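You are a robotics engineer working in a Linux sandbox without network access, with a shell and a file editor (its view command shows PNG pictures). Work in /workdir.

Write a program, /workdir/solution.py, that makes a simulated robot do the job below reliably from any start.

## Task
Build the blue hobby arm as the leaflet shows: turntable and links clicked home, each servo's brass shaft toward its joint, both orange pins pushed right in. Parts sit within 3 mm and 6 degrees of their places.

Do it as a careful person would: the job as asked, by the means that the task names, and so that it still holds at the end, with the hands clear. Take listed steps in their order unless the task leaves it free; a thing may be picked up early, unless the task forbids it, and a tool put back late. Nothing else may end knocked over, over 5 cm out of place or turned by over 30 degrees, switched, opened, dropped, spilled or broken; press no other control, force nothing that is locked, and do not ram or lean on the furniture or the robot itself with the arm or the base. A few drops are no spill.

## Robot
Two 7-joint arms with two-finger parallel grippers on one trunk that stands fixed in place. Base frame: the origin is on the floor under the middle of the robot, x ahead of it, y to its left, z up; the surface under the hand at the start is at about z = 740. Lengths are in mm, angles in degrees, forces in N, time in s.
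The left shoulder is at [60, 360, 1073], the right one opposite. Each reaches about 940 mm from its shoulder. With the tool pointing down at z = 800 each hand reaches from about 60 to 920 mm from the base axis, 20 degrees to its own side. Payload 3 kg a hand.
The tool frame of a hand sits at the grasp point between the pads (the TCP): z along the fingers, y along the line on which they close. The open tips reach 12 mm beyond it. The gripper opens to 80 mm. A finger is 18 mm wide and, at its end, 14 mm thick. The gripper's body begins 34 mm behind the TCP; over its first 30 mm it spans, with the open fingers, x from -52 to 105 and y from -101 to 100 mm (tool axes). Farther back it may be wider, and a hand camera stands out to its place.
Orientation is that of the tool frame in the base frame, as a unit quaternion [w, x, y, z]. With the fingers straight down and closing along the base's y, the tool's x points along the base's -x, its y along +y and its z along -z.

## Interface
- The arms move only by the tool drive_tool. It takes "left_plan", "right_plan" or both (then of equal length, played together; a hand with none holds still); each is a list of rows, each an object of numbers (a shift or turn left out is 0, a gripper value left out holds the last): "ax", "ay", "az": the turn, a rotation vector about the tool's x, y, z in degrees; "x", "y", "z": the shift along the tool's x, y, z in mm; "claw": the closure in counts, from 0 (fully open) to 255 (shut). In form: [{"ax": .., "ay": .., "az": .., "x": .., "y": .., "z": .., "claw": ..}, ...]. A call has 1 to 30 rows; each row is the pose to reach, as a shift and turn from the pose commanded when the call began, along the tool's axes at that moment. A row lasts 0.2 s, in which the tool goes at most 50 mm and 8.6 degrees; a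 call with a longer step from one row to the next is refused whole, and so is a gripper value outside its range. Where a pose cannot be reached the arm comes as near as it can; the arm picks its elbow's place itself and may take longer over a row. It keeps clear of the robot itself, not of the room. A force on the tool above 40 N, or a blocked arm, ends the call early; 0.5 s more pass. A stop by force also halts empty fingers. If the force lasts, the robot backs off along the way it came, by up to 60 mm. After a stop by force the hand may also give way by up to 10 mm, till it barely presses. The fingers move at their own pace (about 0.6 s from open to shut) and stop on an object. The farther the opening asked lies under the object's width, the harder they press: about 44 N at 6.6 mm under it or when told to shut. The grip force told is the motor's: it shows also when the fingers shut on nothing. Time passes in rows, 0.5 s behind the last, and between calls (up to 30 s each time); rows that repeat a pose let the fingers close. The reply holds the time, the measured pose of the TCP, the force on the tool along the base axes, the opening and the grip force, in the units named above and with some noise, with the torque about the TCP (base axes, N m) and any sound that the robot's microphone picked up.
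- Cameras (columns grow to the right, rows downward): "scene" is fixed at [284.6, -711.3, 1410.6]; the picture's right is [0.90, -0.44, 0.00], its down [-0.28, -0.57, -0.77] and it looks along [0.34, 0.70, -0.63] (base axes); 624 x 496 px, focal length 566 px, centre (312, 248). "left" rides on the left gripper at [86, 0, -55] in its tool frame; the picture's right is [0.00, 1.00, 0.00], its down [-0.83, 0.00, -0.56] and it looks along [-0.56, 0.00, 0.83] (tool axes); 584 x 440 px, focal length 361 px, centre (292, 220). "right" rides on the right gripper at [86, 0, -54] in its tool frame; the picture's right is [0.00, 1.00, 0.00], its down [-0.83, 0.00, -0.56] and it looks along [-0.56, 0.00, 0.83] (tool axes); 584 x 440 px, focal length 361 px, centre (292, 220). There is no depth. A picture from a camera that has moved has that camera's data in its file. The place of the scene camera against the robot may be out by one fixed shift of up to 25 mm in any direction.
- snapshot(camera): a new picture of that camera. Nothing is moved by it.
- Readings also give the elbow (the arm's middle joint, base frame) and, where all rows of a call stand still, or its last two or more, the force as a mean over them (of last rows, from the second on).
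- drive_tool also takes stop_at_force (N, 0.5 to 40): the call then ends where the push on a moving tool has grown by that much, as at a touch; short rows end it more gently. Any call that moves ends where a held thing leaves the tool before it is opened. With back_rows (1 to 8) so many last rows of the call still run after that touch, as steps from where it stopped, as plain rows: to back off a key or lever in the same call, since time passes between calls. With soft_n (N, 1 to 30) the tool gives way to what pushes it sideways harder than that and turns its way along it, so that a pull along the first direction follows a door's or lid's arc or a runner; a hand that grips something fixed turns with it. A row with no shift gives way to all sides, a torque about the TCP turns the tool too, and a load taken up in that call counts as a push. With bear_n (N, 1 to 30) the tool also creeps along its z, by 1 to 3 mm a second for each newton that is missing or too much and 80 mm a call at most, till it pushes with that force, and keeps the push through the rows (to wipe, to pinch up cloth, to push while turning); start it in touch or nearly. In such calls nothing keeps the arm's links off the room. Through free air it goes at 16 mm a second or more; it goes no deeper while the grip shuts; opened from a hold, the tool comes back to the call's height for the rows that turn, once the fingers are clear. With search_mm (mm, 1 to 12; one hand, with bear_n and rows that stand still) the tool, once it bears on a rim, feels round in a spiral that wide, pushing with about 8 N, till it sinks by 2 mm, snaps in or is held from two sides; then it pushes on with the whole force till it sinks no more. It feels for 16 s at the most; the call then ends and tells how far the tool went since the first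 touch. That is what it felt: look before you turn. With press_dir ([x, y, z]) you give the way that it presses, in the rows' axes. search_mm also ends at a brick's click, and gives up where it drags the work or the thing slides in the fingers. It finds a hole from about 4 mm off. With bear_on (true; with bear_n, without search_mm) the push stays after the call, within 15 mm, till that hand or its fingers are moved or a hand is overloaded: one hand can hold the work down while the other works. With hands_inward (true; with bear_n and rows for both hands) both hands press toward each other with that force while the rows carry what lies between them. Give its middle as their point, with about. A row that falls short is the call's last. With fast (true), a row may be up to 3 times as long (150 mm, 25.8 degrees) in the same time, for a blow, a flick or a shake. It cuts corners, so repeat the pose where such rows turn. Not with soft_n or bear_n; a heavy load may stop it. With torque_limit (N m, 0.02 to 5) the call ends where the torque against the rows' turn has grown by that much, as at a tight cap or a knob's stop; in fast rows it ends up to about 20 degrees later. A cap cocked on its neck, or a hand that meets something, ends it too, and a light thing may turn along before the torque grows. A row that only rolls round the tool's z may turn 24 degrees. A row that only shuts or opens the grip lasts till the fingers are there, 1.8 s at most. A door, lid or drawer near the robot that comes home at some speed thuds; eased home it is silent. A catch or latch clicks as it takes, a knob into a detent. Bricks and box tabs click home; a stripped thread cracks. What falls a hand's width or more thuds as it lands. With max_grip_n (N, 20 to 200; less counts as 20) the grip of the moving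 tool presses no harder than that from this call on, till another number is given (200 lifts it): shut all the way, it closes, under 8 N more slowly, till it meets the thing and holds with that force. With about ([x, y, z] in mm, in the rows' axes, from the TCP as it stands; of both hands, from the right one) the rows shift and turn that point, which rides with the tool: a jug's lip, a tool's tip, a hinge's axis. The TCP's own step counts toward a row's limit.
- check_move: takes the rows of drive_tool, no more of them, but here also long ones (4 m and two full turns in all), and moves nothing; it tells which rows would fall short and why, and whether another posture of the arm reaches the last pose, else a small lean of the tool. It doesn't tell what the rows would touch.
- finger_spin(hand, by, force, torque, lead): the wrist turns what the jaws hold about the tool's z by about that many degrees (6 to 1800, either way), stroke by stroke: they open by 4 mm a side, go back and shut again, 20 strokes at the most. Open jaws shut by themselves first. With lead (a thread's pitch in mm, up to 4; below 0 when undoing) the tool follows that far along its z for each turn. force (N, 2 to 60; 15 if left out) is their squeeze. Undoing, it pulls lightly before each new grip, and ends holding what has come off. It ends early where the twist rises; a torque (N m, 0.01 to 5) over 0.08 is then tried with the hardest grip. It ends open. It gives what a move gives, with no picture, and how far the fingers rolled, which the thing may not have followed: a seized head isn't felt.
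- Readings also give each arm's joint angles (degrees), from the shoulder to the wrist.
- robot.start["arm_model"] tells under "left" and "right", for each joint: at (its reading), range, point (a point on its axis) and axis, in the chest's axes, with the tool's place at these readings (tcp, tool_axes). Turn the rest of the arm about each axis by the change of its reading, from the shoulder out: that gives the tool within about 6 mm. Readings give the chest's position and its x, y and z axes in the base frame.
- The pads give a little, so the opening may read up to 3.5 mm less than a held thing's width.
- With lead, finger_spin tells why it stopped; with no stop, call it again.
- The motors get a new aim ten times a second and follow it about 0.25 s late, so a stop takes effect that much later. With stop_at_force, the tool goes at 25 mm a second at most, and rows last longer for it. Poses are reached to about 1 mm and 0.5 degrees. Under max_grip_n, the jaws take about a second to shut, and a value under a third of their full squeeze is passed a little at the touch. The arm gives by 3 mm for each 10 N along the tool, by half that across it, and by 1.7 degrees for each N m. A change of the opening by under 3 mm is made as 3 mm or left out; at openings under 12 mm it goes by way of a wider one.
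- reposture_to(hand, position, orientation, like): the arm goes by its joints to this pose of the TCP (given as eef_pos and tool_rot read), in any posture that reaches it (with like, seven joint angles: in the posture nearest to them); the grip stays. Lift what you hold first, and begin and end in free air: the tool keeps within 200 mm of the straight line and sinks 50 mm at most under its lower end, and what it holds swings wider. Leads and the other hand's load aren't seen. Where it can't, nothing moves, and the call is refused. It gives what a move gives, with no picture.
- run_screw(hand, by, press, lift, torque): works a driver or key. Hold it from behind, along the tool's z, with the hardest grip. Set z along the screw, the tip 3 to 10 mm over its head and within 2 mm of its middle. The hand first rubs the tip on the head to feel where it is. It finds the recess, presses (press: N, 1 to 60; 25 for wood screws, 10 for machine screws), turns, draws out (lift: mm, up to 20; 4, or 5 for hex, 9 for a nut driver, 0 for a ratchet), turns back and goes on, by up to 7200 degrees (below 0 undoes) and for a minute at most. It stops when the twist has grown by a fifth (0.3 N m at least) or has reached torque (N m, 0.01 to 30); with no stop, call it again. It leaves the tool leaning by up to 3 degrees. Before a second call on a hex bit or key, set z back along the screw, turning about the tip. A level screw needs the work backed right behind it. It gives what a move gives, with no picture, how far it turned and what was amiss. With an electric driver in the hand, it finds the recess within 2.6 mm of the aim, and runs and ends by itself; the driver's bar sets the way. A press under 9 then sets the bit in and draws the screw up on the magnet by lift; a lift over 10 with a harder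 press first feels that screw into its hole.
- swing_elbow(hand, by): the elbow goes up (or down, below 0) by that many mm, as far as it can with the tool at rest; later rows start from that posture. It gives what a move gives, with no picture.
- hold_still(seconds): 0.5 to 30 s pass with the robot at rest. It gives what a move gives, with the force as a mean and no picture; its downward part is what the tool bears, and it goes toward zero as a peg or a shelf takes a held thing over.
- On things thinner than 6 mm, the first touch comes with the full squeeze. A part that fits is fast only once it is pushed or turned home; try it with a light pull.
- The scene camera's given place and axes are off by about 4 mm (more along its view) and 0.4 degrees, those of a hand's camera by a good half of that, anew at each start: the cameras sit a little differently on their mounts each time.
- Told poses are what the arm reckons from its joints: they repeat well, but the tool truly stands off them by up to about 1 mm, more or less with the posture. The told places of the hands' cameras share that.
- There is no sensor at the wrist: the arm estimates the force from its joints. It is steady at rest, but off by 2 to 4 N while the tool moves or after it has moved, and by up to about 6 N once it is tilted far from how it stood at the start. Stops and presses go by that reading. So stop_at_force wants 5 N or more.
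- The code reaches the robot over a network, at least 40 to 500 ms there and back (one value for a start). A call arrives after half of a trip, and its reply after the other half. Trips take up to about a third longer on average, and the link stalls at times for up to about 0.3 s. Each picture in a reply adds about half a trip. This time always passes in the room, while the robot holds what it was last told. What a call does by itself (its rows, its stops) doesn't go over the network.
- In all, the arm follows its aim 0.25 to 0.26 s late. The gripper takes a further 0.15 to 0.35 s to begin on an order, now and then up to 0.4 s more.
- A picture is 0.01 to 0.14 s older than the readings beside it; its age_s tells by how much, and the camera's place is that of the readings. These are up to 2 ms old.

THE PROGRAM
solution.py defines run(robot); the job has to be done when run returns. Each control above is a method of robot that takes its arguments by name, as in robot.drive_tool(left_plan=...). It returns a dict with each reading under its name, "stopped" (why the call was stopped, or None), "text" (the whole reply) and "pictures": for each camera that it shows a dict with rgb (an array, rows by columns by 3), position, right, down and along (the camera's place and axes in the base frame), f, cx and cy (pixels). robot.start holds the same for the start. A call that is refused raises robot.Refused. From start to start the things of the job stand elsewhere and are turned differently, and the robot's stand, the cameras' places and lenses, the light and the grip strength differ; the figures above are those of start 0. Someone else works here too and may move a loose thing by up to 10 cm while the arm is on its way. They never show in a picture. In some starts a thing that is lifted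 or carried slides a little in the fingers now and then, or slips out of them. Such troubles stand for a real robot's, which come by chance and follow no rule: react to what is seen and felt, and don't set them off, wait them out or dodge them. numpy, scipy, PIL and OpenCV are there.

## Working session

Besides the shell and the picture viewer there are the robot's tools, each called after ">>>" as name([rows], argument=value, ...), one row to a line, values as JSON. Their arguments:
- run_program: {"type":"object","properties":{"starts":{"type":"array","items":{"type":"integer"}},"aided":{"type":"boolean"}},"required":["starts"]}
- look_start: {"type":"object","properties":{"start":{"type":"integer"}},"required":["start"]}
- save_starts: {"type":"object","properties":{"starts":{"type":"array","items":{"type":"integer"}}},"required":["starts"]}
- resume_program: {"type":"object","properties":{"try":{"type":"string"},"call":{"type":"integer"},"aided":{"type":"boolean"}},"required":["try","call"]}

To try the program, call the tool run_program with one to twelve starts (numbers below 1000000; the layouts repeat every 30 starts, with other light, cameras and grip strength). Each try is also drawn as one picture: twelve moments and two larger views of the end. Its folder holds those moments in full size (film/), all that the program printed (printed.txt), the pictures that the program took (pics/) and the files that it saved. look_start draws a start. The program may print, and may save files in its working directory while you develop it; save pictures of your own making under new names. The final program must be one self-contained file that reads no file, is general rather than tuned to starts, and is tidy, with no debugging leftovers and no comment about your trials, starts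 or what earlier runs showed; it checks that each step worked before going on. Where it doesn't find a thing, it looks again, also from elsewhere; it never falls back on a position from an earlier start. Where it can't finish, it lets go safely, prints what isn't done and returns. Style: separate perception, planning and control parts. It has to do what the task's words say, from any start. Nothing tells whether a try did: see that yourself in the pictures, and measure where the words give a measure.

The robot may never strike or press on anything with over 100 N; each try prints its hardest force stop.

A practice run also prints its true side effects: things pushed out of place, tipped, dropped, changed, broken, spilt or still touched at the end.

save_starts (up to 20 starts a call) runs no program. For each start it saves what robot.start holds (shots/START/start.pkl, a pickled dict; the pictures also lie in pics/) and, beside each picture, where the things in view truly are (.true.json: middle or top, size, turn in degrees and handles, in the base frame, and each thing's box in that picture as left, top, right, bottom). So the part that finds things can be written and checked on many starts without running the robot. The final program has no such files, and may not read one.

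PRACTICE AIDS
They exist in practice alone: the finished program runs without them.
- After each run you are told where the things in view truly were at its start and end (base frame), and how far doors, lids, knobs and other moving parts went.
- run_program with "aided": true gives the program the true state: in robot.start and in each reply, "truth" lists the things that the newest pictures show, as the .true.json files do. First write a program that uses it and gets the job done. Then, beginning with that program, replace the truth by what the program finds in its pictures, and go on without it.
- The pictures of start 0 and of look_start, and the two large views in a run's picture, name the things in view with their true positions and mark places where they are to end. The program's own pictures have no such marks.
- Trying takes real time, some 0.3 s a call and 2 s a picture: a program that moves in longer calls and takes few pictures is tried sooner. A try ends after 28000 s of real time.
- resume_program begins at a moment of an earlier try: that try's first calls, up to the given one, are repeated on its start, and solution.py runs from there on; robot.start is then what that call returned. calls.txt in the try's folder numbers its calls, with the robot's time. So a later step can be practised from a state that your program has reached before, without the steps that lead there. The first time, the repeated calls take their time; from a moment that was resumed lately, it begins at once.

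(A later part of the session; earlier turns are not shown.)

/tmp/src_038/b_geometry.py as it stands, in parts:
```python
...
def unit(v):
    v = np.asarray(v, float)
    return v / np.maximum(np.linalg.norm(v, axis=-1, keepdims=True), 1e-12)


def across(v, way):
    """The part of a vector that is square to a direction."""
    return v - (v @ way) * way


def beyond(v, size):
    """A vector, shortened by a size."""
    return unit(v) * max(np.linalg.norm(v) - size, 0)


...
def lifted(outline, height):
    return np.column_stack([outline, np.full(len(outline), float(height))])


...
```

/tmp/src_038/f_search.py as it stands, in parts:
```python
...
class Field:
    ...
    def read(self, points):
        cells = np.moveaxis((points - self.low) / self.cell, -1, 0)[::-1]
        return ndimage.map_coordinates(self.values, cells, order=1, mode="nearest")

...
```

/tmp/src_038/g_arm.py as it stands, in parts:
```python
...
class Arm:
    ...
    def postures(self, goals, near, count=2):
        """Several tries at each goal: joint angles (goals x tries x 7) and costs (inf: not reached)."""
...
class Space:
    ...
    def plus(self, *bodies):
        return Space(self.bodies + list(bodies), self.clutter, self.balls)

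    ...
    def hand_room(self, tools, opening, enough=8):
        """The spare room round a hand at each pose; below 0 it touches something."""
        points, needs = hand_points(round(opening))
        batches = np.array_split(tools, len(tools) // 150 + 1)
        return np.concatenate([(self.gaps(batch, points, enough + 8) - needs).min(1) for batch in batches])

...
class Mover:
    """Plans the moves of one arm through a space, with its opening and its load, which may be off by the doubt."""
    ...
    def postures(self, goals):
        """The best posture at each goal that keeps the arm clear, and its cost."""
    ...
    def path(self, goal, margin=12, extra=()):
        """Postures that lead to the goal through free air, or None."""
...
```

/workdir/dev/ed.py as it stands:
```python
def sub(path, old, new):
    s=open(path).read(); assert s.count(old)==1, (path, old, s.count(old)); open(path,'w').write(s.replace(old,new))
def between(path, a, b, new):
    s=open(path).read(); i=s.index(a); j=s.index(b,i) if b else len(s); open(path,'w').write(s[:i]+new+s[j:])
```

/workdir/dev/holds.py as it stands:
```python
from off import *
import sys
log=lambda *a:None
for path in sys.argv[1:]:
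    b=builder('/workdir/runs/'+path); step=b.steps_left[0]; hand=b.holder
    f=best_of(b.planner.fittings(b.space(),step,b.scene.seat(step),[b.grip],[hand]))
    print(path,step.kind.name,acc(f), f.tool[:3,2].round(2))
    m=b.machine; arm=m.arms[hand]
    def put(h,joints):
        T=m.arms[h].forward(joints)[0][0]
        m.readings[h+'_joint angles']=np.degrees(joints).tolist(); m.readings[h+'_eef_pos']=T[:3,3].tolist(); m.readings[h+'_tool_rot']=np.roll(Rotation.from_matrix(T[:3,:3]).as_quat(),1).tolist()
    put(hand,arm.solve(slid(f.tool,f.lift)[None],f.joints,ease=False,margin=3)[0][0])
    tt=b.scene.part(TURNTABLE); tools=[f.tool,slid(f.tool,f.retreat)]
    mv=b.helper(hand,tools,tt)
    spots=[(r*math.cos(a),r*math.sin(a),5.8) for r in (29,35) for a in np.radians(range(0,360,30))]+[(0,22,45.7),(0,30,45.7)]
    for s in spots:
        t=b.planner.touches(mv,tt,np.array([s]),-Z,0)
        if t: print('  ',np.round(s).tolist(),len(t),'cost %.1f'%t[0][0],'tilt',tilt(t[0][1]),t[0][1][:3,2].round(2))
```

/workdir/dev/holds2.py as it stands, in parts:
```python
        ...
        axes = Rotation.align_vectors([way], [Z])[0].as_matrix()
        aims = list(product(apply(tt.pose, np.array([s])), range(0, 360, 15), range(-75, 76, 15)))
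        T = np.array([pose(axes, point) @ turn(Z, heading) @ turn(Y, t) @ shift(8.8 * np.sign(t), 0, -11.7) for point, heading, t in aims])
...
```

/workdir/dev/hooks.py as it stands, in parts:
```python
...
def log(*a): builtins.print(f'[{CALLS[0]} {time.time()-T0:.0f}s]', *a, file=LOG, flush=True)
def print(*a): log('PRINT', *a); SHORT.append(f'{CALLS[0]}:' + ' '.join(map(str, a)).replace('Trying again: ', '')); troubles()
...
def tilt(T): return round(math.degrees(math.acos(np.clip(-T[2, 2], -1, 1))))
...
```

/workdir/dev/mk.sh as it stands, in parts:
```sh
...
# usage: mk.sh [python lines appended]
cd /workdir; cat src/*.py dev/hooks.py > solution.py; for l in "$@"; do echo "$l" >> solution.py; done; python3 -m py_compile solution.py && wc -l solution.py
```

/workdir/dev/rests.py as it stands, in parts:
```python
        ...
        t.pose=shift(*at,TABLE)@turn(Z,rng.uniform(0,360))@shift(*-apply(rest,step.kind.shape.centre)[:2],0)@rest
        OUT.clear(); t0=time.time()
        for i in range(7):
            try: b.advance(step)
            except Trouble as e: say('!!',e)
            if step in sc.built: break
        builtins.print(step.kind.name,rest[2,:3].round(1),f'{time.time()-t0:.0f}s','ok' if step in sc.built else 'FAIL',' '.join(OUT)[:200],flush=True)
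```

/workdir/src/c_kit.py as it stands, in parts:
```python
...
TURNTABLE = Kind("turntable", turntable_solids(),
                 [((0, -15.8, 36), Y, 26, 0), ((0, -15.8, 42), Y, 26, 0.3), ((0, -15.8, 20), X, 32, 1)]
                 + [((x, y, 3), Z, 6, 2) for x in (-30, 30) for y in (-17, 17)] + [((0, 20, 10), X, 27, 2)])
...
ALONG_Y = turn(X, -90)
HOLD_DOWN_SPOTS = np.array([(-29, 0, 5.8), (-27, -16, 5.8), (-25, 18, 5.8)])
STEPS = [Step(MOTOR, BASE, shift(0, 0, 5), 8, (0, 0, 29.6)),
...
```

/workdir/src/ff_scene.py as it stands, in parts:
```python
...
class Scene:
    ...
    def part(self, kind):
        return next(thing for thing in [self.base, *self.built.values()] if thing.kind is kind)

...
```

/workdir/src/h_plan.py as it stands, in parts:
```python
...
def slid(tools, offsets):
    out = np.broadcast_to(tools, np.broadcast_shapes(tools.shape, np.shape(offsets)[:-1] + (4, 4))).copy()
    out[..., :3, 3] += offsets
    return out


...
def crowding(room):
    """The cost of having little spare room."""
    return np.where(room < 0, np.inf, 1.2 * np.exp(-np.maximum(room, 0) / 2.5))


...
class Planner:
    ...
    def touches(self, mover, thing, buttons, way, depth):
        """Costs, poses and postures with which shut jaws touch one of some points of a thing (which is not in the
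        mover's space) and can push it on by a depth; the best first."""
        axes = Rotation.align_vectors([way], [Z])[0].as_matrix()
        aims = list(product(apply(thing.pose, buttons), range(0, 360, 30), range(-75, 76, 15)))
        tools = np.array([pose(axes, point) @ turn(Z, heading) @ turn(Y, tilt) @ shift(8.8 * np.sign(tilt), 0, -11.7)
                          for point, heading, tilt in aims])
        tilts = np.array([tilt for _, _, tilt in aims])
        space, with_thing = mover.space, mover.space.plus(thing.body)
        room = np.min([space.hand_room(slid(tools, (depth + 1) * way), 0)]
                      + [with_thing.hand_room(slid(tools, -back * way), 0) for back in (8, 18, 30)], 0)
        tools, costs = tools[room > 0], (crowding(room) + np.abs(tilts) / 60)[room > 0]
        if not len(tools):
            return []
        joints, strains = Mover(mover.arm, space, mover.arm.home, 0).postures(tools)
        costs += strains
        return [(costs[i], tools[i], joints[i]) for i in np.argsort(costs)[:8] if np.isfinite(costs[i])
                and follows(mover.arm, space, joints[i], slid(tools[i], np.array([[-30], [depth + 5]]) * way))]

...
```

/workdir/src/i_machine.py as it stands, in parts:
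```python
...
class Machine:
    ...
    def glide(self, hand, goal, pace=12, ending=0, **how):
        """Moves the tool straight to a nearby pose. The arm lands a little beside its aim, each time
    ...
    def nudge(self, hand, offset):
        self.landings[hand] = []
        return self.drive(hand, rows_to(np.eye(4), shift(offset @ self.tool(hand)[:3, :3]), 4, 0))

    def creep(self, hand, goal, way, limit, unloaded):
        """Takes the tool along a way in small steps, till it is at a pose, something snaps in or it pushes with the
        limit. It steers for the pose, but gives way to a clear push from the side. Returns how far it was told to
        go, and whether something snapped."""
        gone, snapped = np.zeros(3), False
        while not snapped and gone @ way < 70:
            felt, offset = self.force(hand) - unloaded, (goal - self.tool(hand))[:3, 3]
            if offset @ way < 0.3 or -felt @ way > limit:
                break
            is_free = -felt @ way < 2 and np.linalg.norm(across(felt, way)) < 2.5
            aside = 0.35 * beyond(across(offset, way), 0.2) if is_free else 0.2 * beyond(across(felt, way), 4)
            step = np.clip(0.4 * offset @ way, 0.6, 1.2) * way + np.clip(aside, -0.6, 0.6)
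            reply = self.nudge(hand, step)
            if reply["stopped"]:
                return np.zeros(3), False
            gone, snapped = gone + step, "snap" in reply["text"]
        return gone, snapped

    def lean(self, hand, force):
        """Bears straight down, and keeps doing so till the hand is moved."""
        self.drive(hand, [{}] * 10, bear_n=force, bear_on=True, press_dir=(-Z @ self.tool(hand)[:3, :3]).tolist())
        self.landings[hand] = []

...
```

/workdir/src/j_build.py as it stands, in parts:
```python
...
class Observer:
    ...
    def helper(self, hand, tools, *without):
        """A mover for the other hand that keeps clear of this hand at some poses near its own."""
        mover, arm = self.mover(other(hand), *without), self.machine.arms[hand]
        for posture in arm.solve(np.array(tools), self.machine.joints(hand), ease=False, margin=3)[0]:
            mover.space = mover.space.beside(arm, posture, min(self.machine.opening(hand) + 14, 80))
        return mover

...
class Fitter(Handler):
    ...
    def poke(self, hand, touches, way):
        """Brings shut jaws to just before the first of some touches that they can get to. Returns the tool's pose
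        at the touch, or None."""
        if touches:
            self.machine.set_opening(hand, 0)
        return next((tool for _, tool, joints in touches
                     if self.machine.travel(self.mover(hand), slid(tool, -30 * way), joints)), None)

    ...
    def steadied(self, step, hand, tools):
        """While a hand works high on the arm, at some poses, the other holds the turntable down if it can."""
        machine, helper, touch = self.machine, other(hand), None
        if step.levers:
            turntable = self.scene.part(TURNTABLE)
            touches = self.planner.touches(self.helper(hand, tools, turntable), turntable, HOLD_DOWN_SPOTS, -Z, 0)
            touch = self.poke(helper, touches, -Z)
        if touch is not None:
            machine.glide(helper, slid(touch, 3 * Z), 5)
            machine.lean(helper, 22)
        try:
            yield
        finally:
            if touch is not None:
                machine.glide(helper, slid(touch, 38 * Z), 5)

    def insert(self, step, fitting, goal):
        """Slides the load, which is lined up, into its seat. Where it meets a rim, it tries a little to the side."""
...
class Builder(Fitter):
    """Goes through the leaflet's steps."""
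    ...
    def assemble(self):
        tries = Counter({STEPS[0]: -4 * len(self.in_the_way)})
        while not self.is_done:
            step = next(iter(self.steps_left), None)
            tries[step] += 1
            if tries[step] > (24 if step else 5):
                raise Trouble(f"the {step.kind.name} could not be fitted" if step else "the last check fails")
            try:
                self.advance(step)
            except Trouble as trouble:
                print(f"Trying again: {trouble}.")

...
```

```bash
cd /workdir; cp -r src /tmp/src_039b; python3 - <<'E'
import sys; sys.path.insert(0,'dev')
from ed import *
sub('src/i_machine.py','''            is_free = -felt @ way < 2 and np.linalg.norm(across(felt, way)) < 2.5
            aside = 0.35 * beyond(across(offset, way), 0.2) if is_free else 0.2 * beyond(across(felt, way), 4)
            step = np.clip(0.4 * offset @ way, 0.6, 1.2) * way + np.clip(aside, -0.6, 0.6)
            reply = self.nudge(hand, step)
            if reply["stopped"]:
                return np.zeros(3), False
            gone, snapped = gone + step, "snap" in reply["text"]
''','''            sideways = across(felt, way)
            if push < 2 and np.linalg.norm(sideways) < 2.5:
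                aside = 0.35 * beyond(across(offset, way), 0.2)
            elif push < 4 < np.linalg.norm(sideways):
                aside = 0.6 * unit(sideways)
                goal = slid(goal, aside)
            else:
                aside = 0.2 * beyond(sideways, 4)
            step = np.clip(0.4 * offset @ way, 0.6, 1.2) * way + np.clip(aside, -0.6, 0.6)
            reply = self.nudge(hand, step)
            gone, snapped = gone + step, "snap" in reply["text"]
            if reply["stopped"]:
                return np.zeros(3), snapped
''')
sub('src/i_machine.py','''            if offset @ way < 0.3 or -felt @ way > limit:
                break
            sideways = across(felt, way)
''','''            push, sideways = -felt @ way, across(felt, way)
            if offset @ way < 0.3 or push > limit:
                break
''')
sub('src/c_kit.py','''HOLD_DOWN_SPOTS = np.array([(-29, 0, 5.8), (-27, -16, 5.8), (-25, 18, 5.8)])''',
'''HOLD_DOWN_SPOTS = [lifted(scale * np.array([(-29, 0), (-27, -16), (-25, 18)]), 5.8) for scale in (1, 1.18)]''')
sub('src/j_build.py','''            touches = self.planner.touches(self.helper(hand, tools, turntable), turntable, HOLD_DOWN_SPOTS, -Z, 0)
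            touch = self.poke(helper, touches, -Z)
''','''            mover = self.helper(hand, tools, turntable)
            touches = [each for spots in HOLD_DOWN_SPOTS for each in self.planner.touches(mover, turntable, spots, -Z, 0)]
            touch = self.poke(helper, touches, -Z)
''')
sub('src/h_plan.py','''range(0, 360, 30), range(-75, 76, 15)))''','''range(0, 360, 15), range(-75, 76, 15)))''')
E
grep -n "def lifted" -A4 src/b_geometry.py; grep -n "def beyond" -A5 src/*.py
cd dev; export OMP_NUM_THREADS=1 OPENBLAS_NUM_THREADS=1
python3 - <<'E'
s=open('holds.py').read()
a=s.index('    spots=')
open('holds.py','w').write(s[:a]+'''    t0=time.time()
    for s in HOLD_DOWN_SPOTS:
        t=b.planner.touches(mv,tt,s,-Z,0)
        print('    ',len(t),t and ('cost %.1f'%t[0][0],'tilt',tilt(t[0][1]),t[0][1][:3,2].round(2)), round(time.time()-t0,1))
''')
E
python3 holds.py 039_start19/cp593.pkl 039_start19/cp853.pkl 039_start12/cp538.pkl 039_start12/cp741.pkl 039_start15/cp577.pkl 039_start15/cp775.pkl 2>&1 | cut -c1-130 & python3 holds.py 039_start0/cp563.pkl 039_start0/cp761.pkl 039_start20/cp548.pkl 039_start20/cp749.pkl 039_start9/cp520.pkl 039_start9/cp718.pkl > /tmp/h2.txt 2>&1; wait; cut -c1-130 /tmp/h2.txt
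```

```text
103:def lifted(outline, height):
104-    return np.column_stack([outline, np.full(len(outline), float(height))])
105-
106-
107-class Solid:
src/b_geometry.py:18:def beyond(v, size):
src/b_geometry.py-19-    """A vector, shortened by a size."""
src/b_geometry.py-20-    return unit(v) * max(np.linalg.norm(v) - size, 0)
src/b_geometry.py-21-
src/b_geometry.py-22-
src/b_geometry.py-23-def pose(rotation=None, position=(0, 0, 0)):
039_start19/cp593.pkl forearm left grip [39. -0. 34.] w14 tilt 30 open 28 cost 2.5+0.3 at [604.2  48.3 900.1] [ 0.   -0.5  -0.87]
     0 [] 8.5
     0 [] 16.8
039_start19/cp853.pkl small servo right grip [-0.  1. 23.] w12 tilt 0 open 26 cost 0.3+0.8 at [633.1  87.3 899.3] [ 0.  0. -1.]
     0 [] 8.9
     6 ('cost 2.2', 'tilt', 75, array([ 0.48, -0.84, -0.26])) 17.4
039_start12/cp538.pkl forearm left grip [58. -3. 31.] w16 tilt 90 open 30 cost 3.4+0.6 at [ 652.8 -121.2  897.5] [ 1.    0.01 -0. 
     0 [] 7.7
     0 [] 15.2
039_start12/cp741.pkl small servo right grip [-0.  1. 23.] w12 tilt 0 open 26 cost 0.3+0.8 at [683.5 -62.8 899.8] [ 0. -0. -1.]
     0 [] 8.5
     6 ('cost 2.4', 'tilt', 75, array([ 0.48, -0.84, -0.26])) 16.8
039_start15/cp577.pkl forearm left grip [40. -0. 35.] w14 tilt 0 open 28 cost 2.1+0.2 at [ 603.5 -102.2  901.4] [-0.  0. -1.]
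     6 ('cost 2.0', 'tilt', 75, array([ 0.48, -0.84, -0.26])) 8.2
     8 ('cost 1.9', 'tilt', 75, array([ 0.68, -0.68, -0.26])) 16.0
039_start15/cp775.pkl small servo right grip [-0.  1. 23.] w12 tilt 0 open 26 cost 0.3+0.8 at [632.5 -62.6 899.6] [ 0.  0. -1.]
     0 [] 8.7
     6 ('cost 2.4', 'tilt', 45, array([ 0.18, -0.68, -0.71])) 16.5
039_start0/cp563.pkl forearm left grip [39. -0. 34.] w14 tilt 20 open 28 cost 2.2+0.2 at [654.4 -52.  900.4] [-0.   -0.34 -0.94]
     0 [] 9.4
     2 ('cost 2.5', 'tilt', 75, array([ 0.93, -0.25, -0.26])) 18.5
039_start0/cp761.pkl small servo right grip [-0.  1. 23.] w12 tilt 0 open 26 cost 0.3+0.8 at [683.1 -12.4 899.3] [ 0.  0. -1.]
     0 [] 8.9
     5 ('cost 2.3', 'tilt', 75, array([ 0.48, -0.84, -0.26])) 17.6
039_start20/cp548.pkl forearm left grip [39. -0. 34.] w14 tilt 30 open 28 cost 2.3+0.3 at [704.1 -51.2 900.3] [ 0.   -0.5  -0.87]
     0 [] 10.0
     0 [] 19.2
039_start20/cp749.pkl small servo right grip [-0.  1. 23.] w12 tilt 0 open 26 cost 0.3+0.8 at [733.  -12.5 899.2] [ 0.  0. -1.]
     0 [] 8.7
     3 ('cost 2.2', 'tilt', 75, array([ 0.48, -0.84, -0.26])) 17.4
039_start9/cp520.pkl forearm left grip [39. -0. 34.] w14 tilt 20 open 28 cost 2.2+0.2 at [ 603.8 -101.7  900.9] [-0.   -0.34 -0.94
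     0 [] 8.9
     2 ('cost 2.6', 'tilt', 75, array([ 0.93, -0.25, -0.26])) 17.4
039_start9/cp718.pkl small servo right grip [-0.  1. 23.] w12 tilt 0 open 26 cost 0.4+0.8 at [632.9 -63.  899.5] [ 0.  0. -1.]
     0 [] 8.4
     6 ('cost 2.4', 'tilt', 45, array([ 0.18, -0.68, -0.71])) 16.2
```

```bash
cd /workdir; python3 - <<'E'
import sys; sys.path.insert(0,'dev')
from ed import *
between('src/h_plan.py','''        tilts = np.array([tilt for _, _, tilt in aims])''','''        joints, strains = Mover(mover.arm, space, mover.arm.home, 0).postures(tools)''','''        costs, room = np.array([abs(tilt) / 60 for _, _, tilt in aims]), np.full(len(aims), np.inf)
        space, with_thing = mover.space, mover.space.plus(thing.body)
        for where, on in ((with_thing, -8), (with_thing, -30), (with_thing, -18), (space, depth + 1)):
            room = np.minimum(room, where.hand_room(slid(tools, on * way), 0))
            tools, costs, room = tools[room > 0], costs[room > 0], room[room > 0]
            if not len(tools):
                return []
''')
sub('src/h_plan.py','''        costs += strains
        return [(costs[i], tools[i]''','''        costs += crowding(room) + strains
        return [(costs[i], tools[i]''')
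sub('src/j_build.py','''        if step.levers:
            turntable = self.scene.part(TURNTABLE)
            mover = self.helper(hand, tools, turntable)
            touches = [each for spots in HOLD_DOWN_SPOTS for each in self.planner.touches(mover, turntable, spots, -Z, 0)]
            touch = self.poke(helper, touches, -Z)
        if touch is not None:
            machine.glide(helper, slid(touch, 3 * Z), 5)
            machine.lean(helper, 22)
''','''        for spots in HOLD_DOWN_SPOTS if step.levers else ():
            turntable = self.scene.part(TURNTABLE)
            touches = self.planner.touches(self.helper(hand, tools, turntable), turntable, spots, -Z, 0)
            touch = self.poke(helper, touches, -Z)
            if touch is not None:
                machine.glide(helper, slid(touch, 3 * Z), 5)
                machine.lean(helper, 22)
                break
''')
E
cat dev/ed.py; grep -n "def touches" -A22 src/h_plan.py; cd dev;  export OMP_NUM_THREADS=1 OPENBLAS_NUM_THREADS=1; python3 holds.py 039_start0/cp563.pkl 039_start0/cp761.pkl | cut -c1-130
```

```text
def sub(path, old, new):
    s=open(path).read(); assert s.count(old)==1, (path, old, s.count(old)); open(path,'w').write(s.replace(old,new))
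def between(path, a, b, new):
    s=open(path).read(); i=s.index(a); j=s.index(b,i) if b else len(s); open(path,'w').write(s[:i]+new+s[j:])
293:    def touches(self, mover, thing, buttons, way, depth):
294-        """Costs, poses and postures with which shut jaws touch one of some points of a thing (which is not in the
295-        mover's space) and can push it on by a depth; the best first."""
296-        axes = Rotation.align_vectors([way], [Z])[0].as_matrix()
297-        aims = list(product(apply(thing.pose, buttons), range(0, 360, 15), range(-75, 76, 15)))
298-        tools = np.array([pose(axes, point) @ turn(Z, heading) @ turn(Y, tilt) @ shift(8.8 * np.sign(tilt), 0, -11.7)
299-                          for point, heading, tilt in aims])
300-        costs, room = np.array([abs(tilt) / 60 for _, _, tilt in aims]), np.full(len(aims), np.inf)
301-        space, with_thing = mover.space, mover.space.plus(thing.body)
302-        for where, on in ((with_thing, -8), (with_thing, -30), (with_thing, -18), (space, depth + 1)):
303-            room = np.minimum(room, where.hand_room(slid(tools, on * way), 0))
304-            tools, costs, room = tools[room > 0], costs[room > 0], room[room > 0]
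305-            if not len(tools):
306-                return []
307-        joints, strains = Mover(mover.arm, space, mover.arm.home, 0).postures(tools)
308-        costs += crowding(room) + strains
309-        return [(costs[i], tools[i], joints[i]) for i in np.argsort(costs)[:8] if np.isfinite(costs[i])
310-                and follows(mover.arm, space, joints[i], slid(tools[i], np.array([[-30], [depth + 5]]) * way))]
311-
312-    def lookouts(self, mover, mount, points, distance, unlike=()):
313-        """Poses and postures from which a hand's camera sees some points well, and not from
314-        the same side as some other eyes; the best first."""
315-        middle = points.mean(0)
039_start0/cp563.pkl forearm left grip [39. -0. 34.] w14 tilt 20 open 28 cost 2.2+0.2 at [654.4 -52.  900.4] [-0.   -0.34 -0.94]
     0 [] 2.9
     2 ('cost 2.5', 'tilt', 75, array([ 0.93, -0.25, -0.26])) 5.6
039_start0/cp761.pkl small servo right grip [-0.  1. 23.] w12 tilt 0 open 26 cost 0.3+0.8 at [683.1 -12.4 899.3] [ 0.  0. -1.]
     0 [] 2.5
     5 ('cost 2.3', 'tilt', 75, array([ 0.48, -0.84, -0.26])) 5.1
```

```bash
cd /workdir; python3 - <<'E'
import sys; sys.path.insert(0,'dev')
from ed import *
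sub('src/h_plan.py','for i in np.argsort(costs)[:8] if np.isfinite(costs[i])','for i in np.argsort(costs)[:12] if np.isfinite(costs[i])')
sub('src/j_build.py','''    except Trouble as trouble:
        parts = ''','''    except Exception as trouble:
        parts = ''')
open('dev/hooks.py','a').write('''
_plain_build = Builder.build
def _build(self):
    try: _plain_build(self)
    except Trouble: raise
    except Exception: log(traceback.format_exc()); SHORT.append(traceback.format_exc()[-200:]); raise
Builder.build = _build
''')
E
dev/mk.sh "MAX_TROUBLES=14"
```

```text
2871 solution.py
```

>>> run_program(starts=[21,22,23,24,25,26,27,28,29])

```text
start 21: the program ran to its end; ended at 2358 s after 1081 calls; force stops 0; side effects: none; picture: runs/040_start21/film.png
truly, at the start (base frame, mm): base motor middle [740.0, 157.0, 755.0], turned 173.0 degrees; ring bearing middle [539.0, 171.0, 745.0], turned 104.0 degrees; large servo middle [801.0, 175.0, 760.0], turned 28.0 degrees; small servo middle [578.0, 3.0, 752.0], turned 3.0 degrees; gripper palm middle [674.0, -81.0, 756.0], turned 83.0 degrees; gripper finger middle [871.0, -255.0, 749.0], turned 50.0 degrees; gripper finger middle [555.0, 86.0, 749.0], turned 137.0 degrees; joint pin middle [594.0, -80.0, 748.0], turned -96.0 degrees; joint pin middle [691.0, -23.0, 748.0], turned -63.0 degrees; turntable middle [703.0, 250.0, 766.0], turned -84.0 degrees; upper arm link middle [818.0, 64.0, 767.0], turned -49.0 degrees; forearm link middle [796.0, -30.0, 753.0], turned 153.0 degrees; finger stand middle [615.0, -205.0, 747.0], turned -90.0 degrees; link stand middle [785.0, -85.0, 753.0], turned -90.0 degrees; screw pack middle [605.0, 495.0, 748.0], turned -98.0 degrees; grease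 tin middle [725.0, 500.0, 748.0], turned -80.0 degrees
truly, at the end (base frame, mm): large servo middle [688.0, 65.0, 796.0], turned -90.0 degrees; small servo middle [682.0, 37.0, 887.0], turned -90.0 degrees; gripper palm middle [653.0, -56.0, 908.0], turned -90.0 degrees; gripper finger middle [631.0, -82.0, 914.0], turned -90.0 degrees; gripper finger middle [675.0, -82.0, 914.0], turned -90.0 degrees; joint pin middle [645.0, 66.0, 806.0], turned -94.0 degrees; joint pin middle [645.0, 37.0, 894.0], turned -89.0 degrees; turntable middle [670.0, 65.0, 796.0], turned -91.0 degrees; upper arm link middle [669.0, 48.0, 843.0], turned -90.0 degrees; forearm link middle [654.0, -10.0, 884.0], turned -90.0 degrees; white spares box inner wall middle [512.0, 710.0, 741.0], turned to -0.0 degrees (shut 90.0, open 0.0)
truly, parts that move: white spares box right front ear turns from 90 (shut) to 0 (open) degrees: -0 at the start, -0 to -0 on the way, -0 at the end; white spares box right side turns from 90 (shut) to 0 (open) degrees: -0 at the start, -0 to -0 on the way, -0 at the end; white spares box right back ear turns from 90 (shut) to 0 (open) degrees: 0 at the start, 0 to 0 on the way, 0 at the end; white spares box inner wall turns from 90 (shut) to 0 (open) degrees: -0 at the start, -0 to -0 on the way, -0 at the end
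1081 calls 2083s; lay joint pin; lay forearm; lay small servo; lay gripper palm; handover; handover; 1079:The arm is built.

start 22: the program ran to its end; ended at 2046 s after 1012 calls; force stops 0; side effects: none; picture: runs/040_start22/film.png
truly, at the start (base frame, mm): base motor middle [486.0, -77.0, 755.0], turned -107.0 degrees; ring bearing middle [435.0, 40.0, 745.0], turned -1.0 degrees; large servo middle [713.0, 107.0, 760.0], turned -151.0 degrees; small servo middle [638.0, -79.0, 752.0], turned 162.0 degrees; gripper palm middle [661.0, -239.0, 756.0], turned -123.0 degrees; gripper finger middle [803.0, -342.0, 749.0], turned 154.0 degrees; gripper finger middle [346.0, -129.0, 749.0], turned 45.0 degrees; joint pin middle [662.0, -144.0, 748.0], turned -127.0 degrees; joint pin middle [559.0, -176.0, 748.0], turned -119.0 degrees; turntable middle [585.0, 142.0, 766.0], turned -67.0 degrees; upper arm link middle [736.0, 7.0, 759.0], turned 48.0 degrees; forearm link middle [744.0, -110.0, 753.0], turned -89.0 degrees; finger stand middle [565.0, -255.0, 747.0], turned -90.0 degrees; target cup middle [545.0, -410.0, 762.0], turned 90.0 degrees; target cup middle [655.0, -410.0, 762.0], turned 90.0 degrees; screw pack middle [555.0, 445.0, 748.0], turned -98.0 degrees
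truly, at the end (base frame, mm): large servo middle [638.0, 15.0, 796.0], turned -90.0 degrees; small servo middle [633.0, -13.0, 887.0], turned -90.0 degrees; gripper palm middle [605.0, -106.0, 908.0], turned -88.0 degrees; gripper finger middle [583.0, -132.0, 914.0], turned -90.0 degrees; gripper finger middle [628.0, -131.0, 914.0], turned -89.0 degrees; joint pin middle [595.0, -13.0, 894.0], turned -89.0 degrees; joint pin middle [595.0, 15.0, 806.0], turned -91.0 degrees; turntable middle [620.0, 15.0, 796.0], turned -90.0 degrees; upper arm link middle [619.0, -2.0, 843.0], turned -90.0 degrees; forearm link middle [604.0, -60.0, 884.0], turned -90.0 degrees; target cup middle [545.0, -490.0, 762.0], turned 90.0 degrees
truly, parts that move: white spares box right side turns from 90 (shut) to 0 (open) degrees: -0 at the start, -0 to -0 on the way, -0 at the end; white spares box right back ear turns from 90 (shut) to 0 (open) degrees: 0 at the start, 0 to 0 on the way, 0 at the end; white spares box inner wall turns from 90 (shut) to 0 (open) degrees: -0 at the start, -0 to -0 on the way, -0 at the end; white spares box right lid wing turns from 90 (shut) to 0 (open) degrees: 0 at the start, 0 to 0 on the way, 0 at the end; white spares box right front ear turns from 90 (shut) to 0 (open) degrees: -0 at the start, -0 to -0 on the way, -0 at the end; white spares box wall top turns from 90 (shut) to 0 (open) degrees: -0 at the start, -0 to -0 on the way, -0 at the end; white spares box front wall turns from 90 (shut) to 0 (open) degrees: -0 at the start, -0 to -0 on the way, -0 at the end
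1011 calls 2049s; lay joint pin; lay joint pin; lay small servo; handover; handover; 1010:The arm is built.

start 23: the program ran to its end; ended at 1920 s after 968 calls; force stops 0; side effects: none; picture: runs/040_start23/film.png
truly, at the start (base frame, mm): base motor middle [655.0, -132.0, 755.0], turned -8.0 degrees; ring bearing middle [584.0, 81.0, 745.0], turned 60.0 degrees; large servo middle [825.0, 34.0, 760.0], turned 88.0 degrees; small servo middle [608.0, -105.0, 752.0], turned 136.0 degrees; gripper palm middle [876.0, -343.0, 756.0], turned 48.0 degrees; gripper finger middle [359.0, -191.0, 749.0], turned 113.0 degrees; gripper finger middle [489.0, -19.0, 749.0], turned 165.0 degrees; joint pin middle [548.0, -104.0, 748.0], turned -76.0 degrees; joint pin middle [652.0, -222.0, 748.0], turned -59.0 degrees; turntable middle [755.0, 134.0, 766.0], turned 13.0 degrees; upper arm link middle [830.0, -42.0, 756.0], turned 48.0 degrees; forearm link middle [752.0, -182.0, 752.0], turned 155.0 degrees; finger stand middle [615.0, -305.0, 747.0], turned -90.0 degrees; target cup middle [595.0, -460.0, 762.0], turned 90.0 degrees; target cup middle [705.0, -460.0, 762.0], turned 90.0 degrees; target cup middle [595.0, -540.0, 762.0], turned 90.0 degrees
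truly, at the end (base frame, mm): large servo middle [688.0, -35.0, 796.0], turned -91.0 degrees; small servo middle [682.0, -62.0, 887.0], turned -90.0 degrees; gripper palm middle [655.0, -156.0, 908.0], turned -89.0 degrees; gripper finger middle [633.0, -182.0, 914.0], turned -90.0 degrees; gripper finger middle [676.0, -181.0, 914.0], turned -91.0 degrees; joint pin middle [645.0, -35.0, 806.0], turned -93.0 degrees; joint pin middle [645.0, -63.0, 894.0], turned -89.0 degrees; turntable middle [670.0, -35.0, 796.0], turned -90.0 degrees; upper arm link middle [669.0, -52.0, 843.0], turned -90.0 degrees; forearm link middle [654.0, -110.0, 884.0], turned -89.0 degrees
truly, parts that move: white spares box right front ear turns from 90 (shut) to 0 (open) degrees: -0 at the start, -0 to -0 on the way, -0 at the end; white spares box right side turns from 90 (shut) to 0 (open) degrees: -0 at the start, -0 to -0 on the way, -0 at the end; white spares box right back ear turns from 90 (shut) to 0 (open) degrees: 0 at the start, 0 to 0 on the way, 0 at the end; white spares box front wall turns from 90 (shut) to 0 (open) degrees: -0 at the start, -0 to -0 on the way, -0 at the end; white spares box inner wall turns from 90 (shut) to 0 (open) degrees: -0 at the start, -0 to -0 on the way, -0 at the end; white spares box back wall turns from 90 (shut) to 0 (open) degrees: -0 at the start, -0 to -0 on the way, -0 at the end; white spares box right lid wing turns from 90 (shut) to 0 (open) degrees: 0 at the start, 0 to 0 on the way, 0 at the end; white spares box lid turns from 90 (shut) to 0 (open) degrees: -0 at the start, -0 to -0 on the way, -0 at the end
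967 calls 1986s; lay small servo; 128:the ring bearing is not where it was.; lay upper arm; handover; 966:The arm is built.

start 24: the program ran to its end; ended at 2479 s after 1109 calls; force stops 0; side effects: none; picture: runs/040_start24/film.png
truly, at the start (base frame, mm): base motor middle [587.0, 127.0, 755.0], turned -85.0 degrees; ring bearing middle [368.0, 103.0, 745.0], turned -21.0 degrees; large servo middle [558.0, 61.0, 760.0], turned -74.0 degrees; small servo middle [428.0, -41.0, 752.0], turned 13.0 degrees; gripper palm middle [824.0, -339.0, 756.0], turned -103.0 degrees; gripper finger middle [483.0, -70.0, 749.0], turned 177.0 degrees; gripper finger middle [515.0, -8.0, 749.0], turned 113.0 degrees; joint pin middle [536.0, -157.0, 748.0], turned -78.0 degrees; joint pin middle [475.0, -183.0, 748.0], turned -76.0 degrees; turntable middle [696.0, 101.0, 766.0], turned -88.0 degrees; upper arm link middle [779.0, -47.0, 756.0], turned 41.0 degrees; forearm link middle [656.0, -230.0, 748.0], turned 101.0 degrees; finger stand middle [565.0, -305.0, 747.0], turned -90.0 degrees; target cup middle [545.0, -460.0, 762.0], turned 90.0 degrees; screw pack middle [555.0, 395.0, 748.0], turned -98.0 degrees; link stand middle [735.0, -185.0, 753.0], turned -90.0 degrees
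truly, at the end (base frame, mm): large servo middle [638.0, -35.0, 796.0], turned -90.0 degrees; small servo middle [632.0, -63.0, 887.0], turned -90.0 degrees; gripper palm middle [604.0, -156.0, 908.0], turned -90.0 degrees; gripper finger middle [626.0, -182.0, 914.0], turned -91.0 degrees; gripper finger middle [582.0, -181.0, 914.0], turned -89.0 degrees; joint pin middle [595.0, -35.0, 806.0], turned -93.0 degrees; joint pin middle [595.0, -63.0, 894.0], turned -88.0 degrees; turntable middle [620.0, -35.0, 796.0], turned -90.0 degrees; upper arm link middle [619.0, -52.0, 843.0], turned -90.0 degrees; forearm link middle [604.0, -110.0, 884.0], turned -90.0 degrees; white spares box inner wall middle [461.0, 610.0, 741.0], turned to -0.0 degrees (shut 90.0, open 0.0); white spares box wall top middle [490.0, 610.0, 741.0], turned to -0.0 degrees (shut 90.0, open 0.0); target cup middle [545.0, -540.0, 762.0], turned 90.0 degrees; white spares box front wall middle [519.0, 610.0, 741.0], turned to -0.0 degrees (shut 90.0, open 0.0); white spares box right front ear middle [519.0, 503.0, 741.0], turned to -0.0 degrees (shut 90.0, open 0.0); target cup middle [545.0, -460.0, 762.0], turned 90.0 degrees
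truly, parts that move: white spares box inner wall turns from 90 (shut) to 0 (open) degrees: -0 at the start, -0 to -0 on the way, -0 at the end; white spares box wall top turns from 90 (shut) to 0 (open) degrees: -0 at the start, -0 to -0 on the way, -0 at the end; white spares box front wall turns from 90 (shut) to 0 (open) degrees: -0 at the start, -0 to -0 on the way, -0 at the end; white spares box right front ear turns from 90 (shut) to 0 (open) degrees: -0 at the start, -0 to -0 on the way, -0 at the end; white spares box right side turns from 90 (shut) to 0 (open) degrees: -0 at the start, -0 to -0 on the way, -0 at the end; white spares box right back ear turns from 90 (shut) to 0 (open) degrees: 0 at the start, 0 to 0 on the way, 0 at the end
1109 calls 2140s; lay large servo; lay upper arm; handover; RECLICK; 1107:The arm is built.

start 25: the program ran to its end; ended at 1914 s after 1000 calls; force stops 0; side effects: none; picture: runs/040_start25/film.png
truly, at the start (base frame, mm): base motor middle [447.0, -136.0, 755.0], turned 140.0 degrees; ring bearing middle [483.0, 111.0, 745.0], turned 131.0 degrees; large servo middle [716.0, 46.0, 760.0], turned -57.0 degrees; small servo middle [510.0, 37.0, 752.0], turned -64.0 degrees; gripper palm middle [614.0, -132.0, 756.0], turned 140.0 degrees; gripper finger middle [493.0, -335.0, 749.0], turned -70.0 degrees; gripper finger middle [487.0, -22.0, 749.0], turned 63.0 degrees; joint pin middle [535.0, -113.0, 748.0], turned -103.0 degrees; joint pin middle [535.0, -192.0, 748.0], turned -93.0 degrees; turntable middle [646.0, 182.0, 766.0], turned -61.0 degrees; upper arm link middle [757.0, -50.0, 812.0], turned -87.0 degrees; forearm link middle [749.0, -182.0, 764.0], turned -87.0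 degrees; finger stand middle [565.0, -255.0, 747.0], turned -90.0 degrees; target cup middle [545.0, -410.0, 762.0], turned 90.0 degrees; target cup middle [655.0, -410.0, 762.0], turned 90.0 degrees; screw pack middle [555.0, 445.0, 748.0], turned -98.0 degrees
truly, at the end (base frame, mm): large servo middle [638.0, 15.0, 796.0], turned -91.0 degrees; small servo middle [632.0, -13.0, 887.0], turned -90.0 degrees; gripper palm middle [603.0, -106.0, 908.0], turned -90.0 degrees; gripper finger middle [581.0, -132.0, 914.0], turned -90.0 degrees; gripper finger middle [625.0, -131.0, 914.0], turned -90.0 degrees; joint pin middle [595.0, 15.0, 806.0], turned -93.0 degrees; joint pin middle [595.0, -12.0, 894.0], turned -90.0 degrees; turntable middle [620.0, 15.0, 796.0], turned -90.0 degrees; upper arm link middle [619.0, -2.0, 843.0], turned -90.0 degrees; forearm link middle [603.0, -60.0, 884.0], turned -90.0 degrees; white spares box inner wall middle [461.0, 660.0, 741.0], turned to -0.0 degrees (shut 90.0, open 0.0); white spares box wall top middle [490.0, 660.0, 741.0], turned to -0.0 degrees (shut 90.0, open 0.0); white spares box right front ear middle [519.0, 553.0, 741.0], turned to -0.0 degrees (shut 90.0, open 0.0); target cup middle [545.0, -490.0, 762.0], turned 90.0 degrees; white spares box front wall middle [519.0, 660.0, 741.0], turned to -0.0 degrees (shut 90.0, open 0.0)
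truly, parts that move: white spares box right side turns from 90 (shut) to 0 (open) degrees: -0 at the start, -0 to -0 on the way, -0 at the end; white spares box inner wall turns from 90 (shut) to 0 (open) degrees: -0 at the start, -0 to -0 on the way, -0 at the end; white spares box right front ear turns from 90 (shut) to 0 (open) degrees: -0 at the start, -0 to -0 on the way, -0 at the end; white spares box right back ear turns from 90 (shut) to 0 (open) degrees: 0 at the start, 0 to 0 on the way, 0 at the end; white spares box right lid wing turns from 90 (shut) to 0 (open) degrees: 0 at the start, 0 to 0 on the way, 0 at the end; white spares box wall top turns from 90 (shut) to 0 (open) degrees: -0 at the start, -0 to -0 on the way, -0 at the end; white spares box front wall turns from 90 (shut) to 0 (open) degrees: -0 at the start, -0 to -0 on the way, -0 at the end
1000 calls 1899s; lay gripper palm; lay gripper finger; 100:the base motor is not where it was.; 998:The arm is built.

start 26: the program ran to its end; ended at 2124 s after 1051 calls; force stops 0; side effects: none; picture: runs/040_start26/film.png
truly, at the start (base frame, mm): base motor middle [772.0, 182.0, 755.0], turned -163.0 degrees; ring bearing middle [511.0, 154.0, 745.0], turned 169.0 degrees; large servo middle [669.0, 110.0, 760.0], turned 5.0 degrees; small servo middle [422.0, 11.0, 752.0], turned 146.0 degrees; gripper palm middle [646.0, -97.0, 756.0], turned 8.0 degrees; gripper finger middle [611.0, -331.0, 749.0], turned 32.0 degrees; gripper finger middle [466.0, -155.0, 749.0], turned -87.0 degrees; joint pin middle [495.0, -24.0, 748.0], turned -124.0 degrees; joint pin middle [563.0, -109.0, 748.0], turned -91.0 degrees; turntable middle [617.0, 199.0, 766.0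], turned 89.0 degrees; upper arm link middle [720.0, -9.0, 772.0], turned -33.0 degrees; forearm link middle [727.0, -190.0, 753.0], turned -6.0 degrees; link stand middle [735.0, -135.0, 753.0], turned -90.0 degrees; finger stand middle [565.0, -255.0, 747.0], turned -90.0 degrees; hobby arm leaflet middle [918.0, -17.0, 873.0], turned -93.0 degrees; target cup middle [655.0, -410.0, 762.0], turned 90.0 degrees
truly, at the end (base frame, mm): large servo middle [638.0, 15.0, 796.0], turned -91.0 degrees; small servo middle [632.0, -14.0, 887.0], turned -90.0 degrees; gripper palm middle [604.0, -106.0, 908.0], turned -90.0 degrees; gripper finger middle [582.0, -131.0, 914.0], turned -90.0 degrees; gripper finger middle [625.0, -131.0, 914.0], turned -92.0 degrees; joint pin middle [595.0, 15.0, 806.0], turned -91.0 degrees; joint pin middle [595.0, -12.0, 894.0], turned -91.0 degrees; turntable middle [620.0, 15.0, 796.0], turned -90.0 degrees; upper arm link middle [619.0, -2.0, 843.0], turned -90.0 degrees; forearm link middle [604.0, -60.0, 884.0], turned -90.0 degrees; white spares box inner wall middle [462.0, 660.0, 741.0], turned to -0.0 degrees (shut 90.0, open 0.0); white spares box wall top middle [490.0, 660.0, 741.0], turned to -0.0 degrees (shut 90.0, open 0.0); white spares box right front ear middle [519.0, 553.0, 741.0], turned to -0.0 degrees (shut 90.0, open 0.0); target cup middle [545.0, -490.0, 762.0], turned 90.0 degrees; white spares box front wall middle [519.0, 660.0, 741.0], turned to -0.0 degrees (shut 90.0, open 0.0)
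truly, parts that move: white spares box inner wall turns from 90 (shut) to 0 (open) degrees: -0 at the start, -0 to -0 on the way, -0 at the end; white spares box wall top turns from 90 (shut) to 0 (open) degrees: -0 at the start, -0 to -0 on the way, -0 at the end; white spares box right front ear turns from 90 (shut) to 0 (open) degrees: -0 at the start, -0 to -0 on the way, -0 at the end; white spares box right lid wing turns from 90 (shut) to 0 (open) degrees: 0 at the start, 0 to 0 on the way, 0 at the end; white spares box front wall turns from 90 (shut) to 0 (open) degrees: -0 at the start, -0 to -0 on the way, -0 at the end; white spares box back wall turns from 90 (shut) to 0 (open) degrees: -0 at the start, -0 to -0 on the way, -0 at the end; white spares box right side turns from 90 (shut) to 0 (open) degrees: -0 at the start, -0 to -0 on the way, -0 at the end; white spares box right back ear turns from 90 (shut) to 0 (open) degrees: 0 at the start, 0 to 0 on the way, 0 at the end
1050 calls 2103s; lay upper arm; lay gripper palm; 334:the right arm stopped: stopped (right hand): the held thing left the tool; the commanded pose is now the measured one.; 335:the upper arm slipped out.; 359:the upper arm slipped out.; handover; 591:the forearm has slid in the jaws.; handover; 1049:The arm is built.

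start 27: the program ran to its end; ended at 2227 s after 1046 calls; force stops 0; side effects: none; picture: runs/040_start27/film.png
truly, at the start (base frame, mm): base motor middle [615.0, 213.0, 755.0], turned -37.0 degrees; ring bearing middle [492.0, 87.0, 745.0], turned -75.0 degrees; large servo middle [720.0, 138.0, 760.0], turned -3.0 degrees; small servo middle [528.0, -19.0, 752.0], turned -122.0 degrees; gripper palm middle [663.0, -329.0, 756.0], turned -68.0 degrees; gripper finger middle [474.0, -271.0, 749.0], turned 104.0 degrees; gripper finger middle [787.0, -229.0, 749.0], turned -91.0 degrees; joint pin middle [556.0, -58.0, 748.0], turned -92.0 degrees; joint pin middle [594.0, -175.0, 748.0], turned -70.0 degrees; turntable middle [516.0, 204.0, 766.0], turned 113.0 degrees; upper arm link middle [741.0, -22.0, 760.0], turned 160.0 degrees; forearm link middle [661.0, -198.0, 748.0], turned 85.0 degrees; screw pack middle [555.0, 445.0, 748.0], turned -98.0 degrees; finger stand middle [565.0, -255.0, 747.0], turned -90.0 degrees; grease tin middle [675.0, 450.0, 748.0], turned -80.0 degrees; target cup middle [655.0, -410.0, 762.0], turned 90.0 degrees
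truly, at the end (base frame, mm): large servo middle [638.0, 15.0, 796.0], turned -89.0 degrees; small servo middle [632.0, -13.0, 887.0], turned -90.0 degrees; gripper palm middle [604.0, -106.0, 908.0], turned -90.0 degrees; joint pin middle [595.0, 16.0, 806.0], turned -91.0 degrees; joint pin middle [595.0, -13.0, 894.0], turned -90.0 degrees; turntable middle [620.0, 15.0, 796.0], turned -90.0 degrees; upper arm link middle [619.0, -2.0, 843.0], turned -90.0 degrees; forearm link middle [604.0, -60.0, 884.0], turned -90.0 degrees; target cup middle [545.0, -490.0, 762.0], turned 90.0 degrees
truly, parts that move: white spares box inner wall turns from 90 (shut) to 0 (open) degrees: -0 at the start, -0 to -0 on the way, -0 at the end; white spares box wall top turns from 90 (shut) to 0 (open) degrees: -0 at the start, -0 to -0 on the way, -0 at the end; white spares box right front ear turns from 90 (shut) to 0 (open) degrees: -0 at the start, -0 to -0 on the way, -0 at the end; white spares box right side turns from 90 (shut) to 0 (open) degrees: -0 at the start, -0 to -0 on the way, -0 at the end; white spares box front wall turns from 90 (shut) to 0 (open) degrees: -0 at the start, -0 to -0 on the way, -0 at the end; white spares box right back ear turns from 90 (shut) to 0 (open) degrees: 0 at the start, 0 to 0 on the way, 0 at the end; white spares box right lid wing turns from 90 (shut) to 0 (open) degrees: 0 at the start, 0 to 0 on the way, 0 at the end
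1044 calls 2085s; lay upper arm; lay small servo; 110:the base motor is not where it was.; 133:the base motor has slid in the jaws.; 345:the right arm stopped: stopped (right hand): the held thing left the tool; the commanded pose is now the measured one.; 346:the upper arm slipped out.; handover; 901:the gripper finger slipped out.; 1043:The arm is built.

start 28: the program ran to its end; ended at 2258 s after 1036 calls; force stops 0; side effects: none; picture: runs/040_start28/film.png
truly, at the start (base frame, mm): base motor middle [517.0, 64.0, 755.0], turned 88.0 degrees; ring bearing middle [541.0, 242.0, 745.0], turned -118.0 degrees; large servo middle [747.0, 162.0, 760.0], turned -45.0 degrees; small servo middle [516.0, 19.0, 752.0], turned 75.0 degrees; gripper palm middle [631.0, -109.0, 756.0], turned 61.0 degrees; gripper finger middle [526.0, 147.0, 749.0], turned 33.0 degrees; gripper finger middle [484.0, -219.0, 749.0], turned -74.0 degrees; joint pin middle [424.0, 57.0, 748.0], turned -88.0 degrees; joint pin middle [543.0, -67.0, 748.0], turned -56.0 degrees; turntable middle [663.0, 281.0, 766.0], turned 9.0 degrees; upper arm link middle [671.0, 91.0, 762.0], turned 103.0 degrees; forearm link middle [683.0, -30.0, 752.0], turned 36.0 degrees; target cup middle [655.0, -360.0, 762.0], turned 90.0 degrees; finger stand middle [565.0, -205.0, 747.0], turned -90.0 degrees; target cup middle [655.0, -440.0, 762.0], turned 90.0 degrees; link stand middle [735.0, -85.0, 753.0], turned -90.0 degrees
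truly, at the end (base frame, mm): large servo middle [638.0, 65.0, 796.0], turned -90.0 degrees; small servo middle [632.0, 37.0, 887.0], turned -90.0 degrees; gripper palm middle [604.0, -56.0, 908.0], turned -89.0 degrees; gripper finger middle [627.0, -81.0, 914.0], turned -89.0 degrees; gripper finger middle [583.0, -82.0, 914.0], turned -90.0 degrees; joint pin middle [595.0, 37.0, 894.0], turned -89.0 degrees; joint pin middle [595.0, 65.0, 806.0], turned -91.0 degrees; turntable middle [620.0, 65.0, 796.0], turned -90.0 degrees; upper arm link middle [619.0, 48.0, 843.0], turned -90.0 degrees; forearm link middle [604.0, -10.0, 884.0], turned -90.0 degrees; white spares box right front ear middle [519.0, 603.0, 741.0], turned to -0.0 degrees (shut 90.0, open 0.0); target cup middle [545.0, -440.0, 762.0], turned 90.0 degrees
truly, parts that move: white spares box inner wall turns from 90 (shut) to 0 (open) degrees: -0 at the start, -0 to -0 on the way, -0 at the end; white spares box right back ear turns from 90 (shut) to 0 (open) degrees: 0 at the start, 0 to 0 on the way, 0 at the end; white spares box right side turns from 90 (shut) to 0 (open) degrees: -0 at the start, -0 to -0 on the way, -0 at the end; white spares box right lid wing turns from 90 (shut) to 0 (open) degrees: 0 at the start, 0 to 0 on the way, 0 at the end; white spares box right front ear turns from 90 (shut) to 0 (open) degrees: -0 at the start, -0 to -0 on the way, -0 at the end; white spares box wall top turns from 90 (shut) to 0 (open) degrees: -0 at the start, -0 to -0 on the way, -0 at the end
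1036 calls 2119s; lay upper arm; lay forearm; lay gripper palm; lay gripper finger; handover; 1034:The arm is built.

start 29: the program ran to its end; ended at 2092 s after 999 calls; force stops 0; side effects: none; picture: runs/040_start29/film.png
truly, at the start (base frame, mm): base motor middle [436.0, 48.0, 755.0], turned 37.0 degrees; ring bearing middle [441.0, -199.0, 745.0], turned -46.0 degrees; large servo middle [753.0, -4.0, 760.0], turned 44.0 degrees; small servo middle [522.0, -123.0, 752.0], turned -76.0 degrees; gripper palm middle [618.0, -429.0, 756.0], turned 112.0 degrees; gripper finger middle [331.0, -179.0, 749.0], turned -147.0 degrees; gripper finger middle [625.0, -263.0, 749.0], turned -66.0 degrees; joint pin middle [499.0, -80.0, 748.0], turned -118.0 degrees; joint pin middle [544.0, -180.0, 748.0], turned -96.0 degrees; turntable middle [647.0, 34.0, 766.0], turned 91.0 degrees; upper arm link middle [679.0, -75.0, 759.0], turned 102.0 degrees; forearm link middle [734.0, -148.0, 753.0], turned 153.0 degrees; finger stand middle [565.0, -355.0, 747.0], turned -90.0 degrees; target cup middle [545.0, -510.0, 762.0], turned 90.0 degrees; screw pack middle [555.0, 345.0, 748.0], turned -98.0 degrees; grease tin middle [675.0, 350.0, 748.0], turned -80.0 degrees
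truly, at the end (base frame, mm): large servo middle [638.0, -85.0, 796.0], turned -90.0 degrees; small servo middle [632.0, -113.0, 887.0], turned -90.0 degrees; gripper palm middle [604.0, -206.0, 908.0], turned -89.0 degrees; gripper finger middle [627.0, -231.0, 914.0], turned -89.0 degrees; gripper finger middle [582.0, -231.0, 914.0], turned -90.0 degrees; joint pin middle [595.0, -85.0, 806.0], turned -93.0 degrees; joint pin middle [595.0, -113.0, 894.0], turned -89.0 degrees; turntable middle [620.0, -85.0, 796.0], turned -90.0 degrees; upper arm link middle [619.0, -102.0, 843.0], turned -90.0 degrees; forearm link middle [604.0, -160.0, 884.0], turned -90.0 degrees; white spares box inner wall middle [461.0, 560.0, 741.0], turned to -0.0 degrees (shut 90.0, open 0.0); white spares box wall top middle [490.0, 560.0, 741.0], turned to -0.0 degrees (shut 90.0, open 0.0); target cup middle [545.0, -590.0, 762.0], turned 90.0 degrees; target cup middle [545.0, -510.0, 762.0], turned 90.0 degrees; white spares box front wall middle [519.0, 560.0, 741.0], turned to -0.0 degrees (shut 90.0, open 0.0)
truly, parts that move: white spares box inner wall turns from 90 (shut) to 0 (open) degrees: -0 at the start, -0 to -0 on the way, -0 at the end; white spares box wall top turns from 90 (shut) to 0 (open) degrees: -0 at the start, -0 to -0 on the way, -0 at the end; white spares box right front ear turns from 90 (shut) to 0 (open) degrees: -0 at the start, -0 to -0 on the way, -0 at the end; white spares box right side turns from 90 (shut) to 0 (open) degrees: -0 at the start, -0 to -0 on the way, -0 at the end; white spares box right back ear turns from 90 (shut) to 0 (open) degrees: 0 at the start, 0 to 0 on the way, 0 at the end; white spares box front wall turns from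 90 (shut) to 0 (open) degrees: -0 at the start, -0 to -0 on the way, -0 at the end
999 calls 1966s; lay upper arm; lay small servo; lay gripper finger; handover; 998:The arm is built.
```

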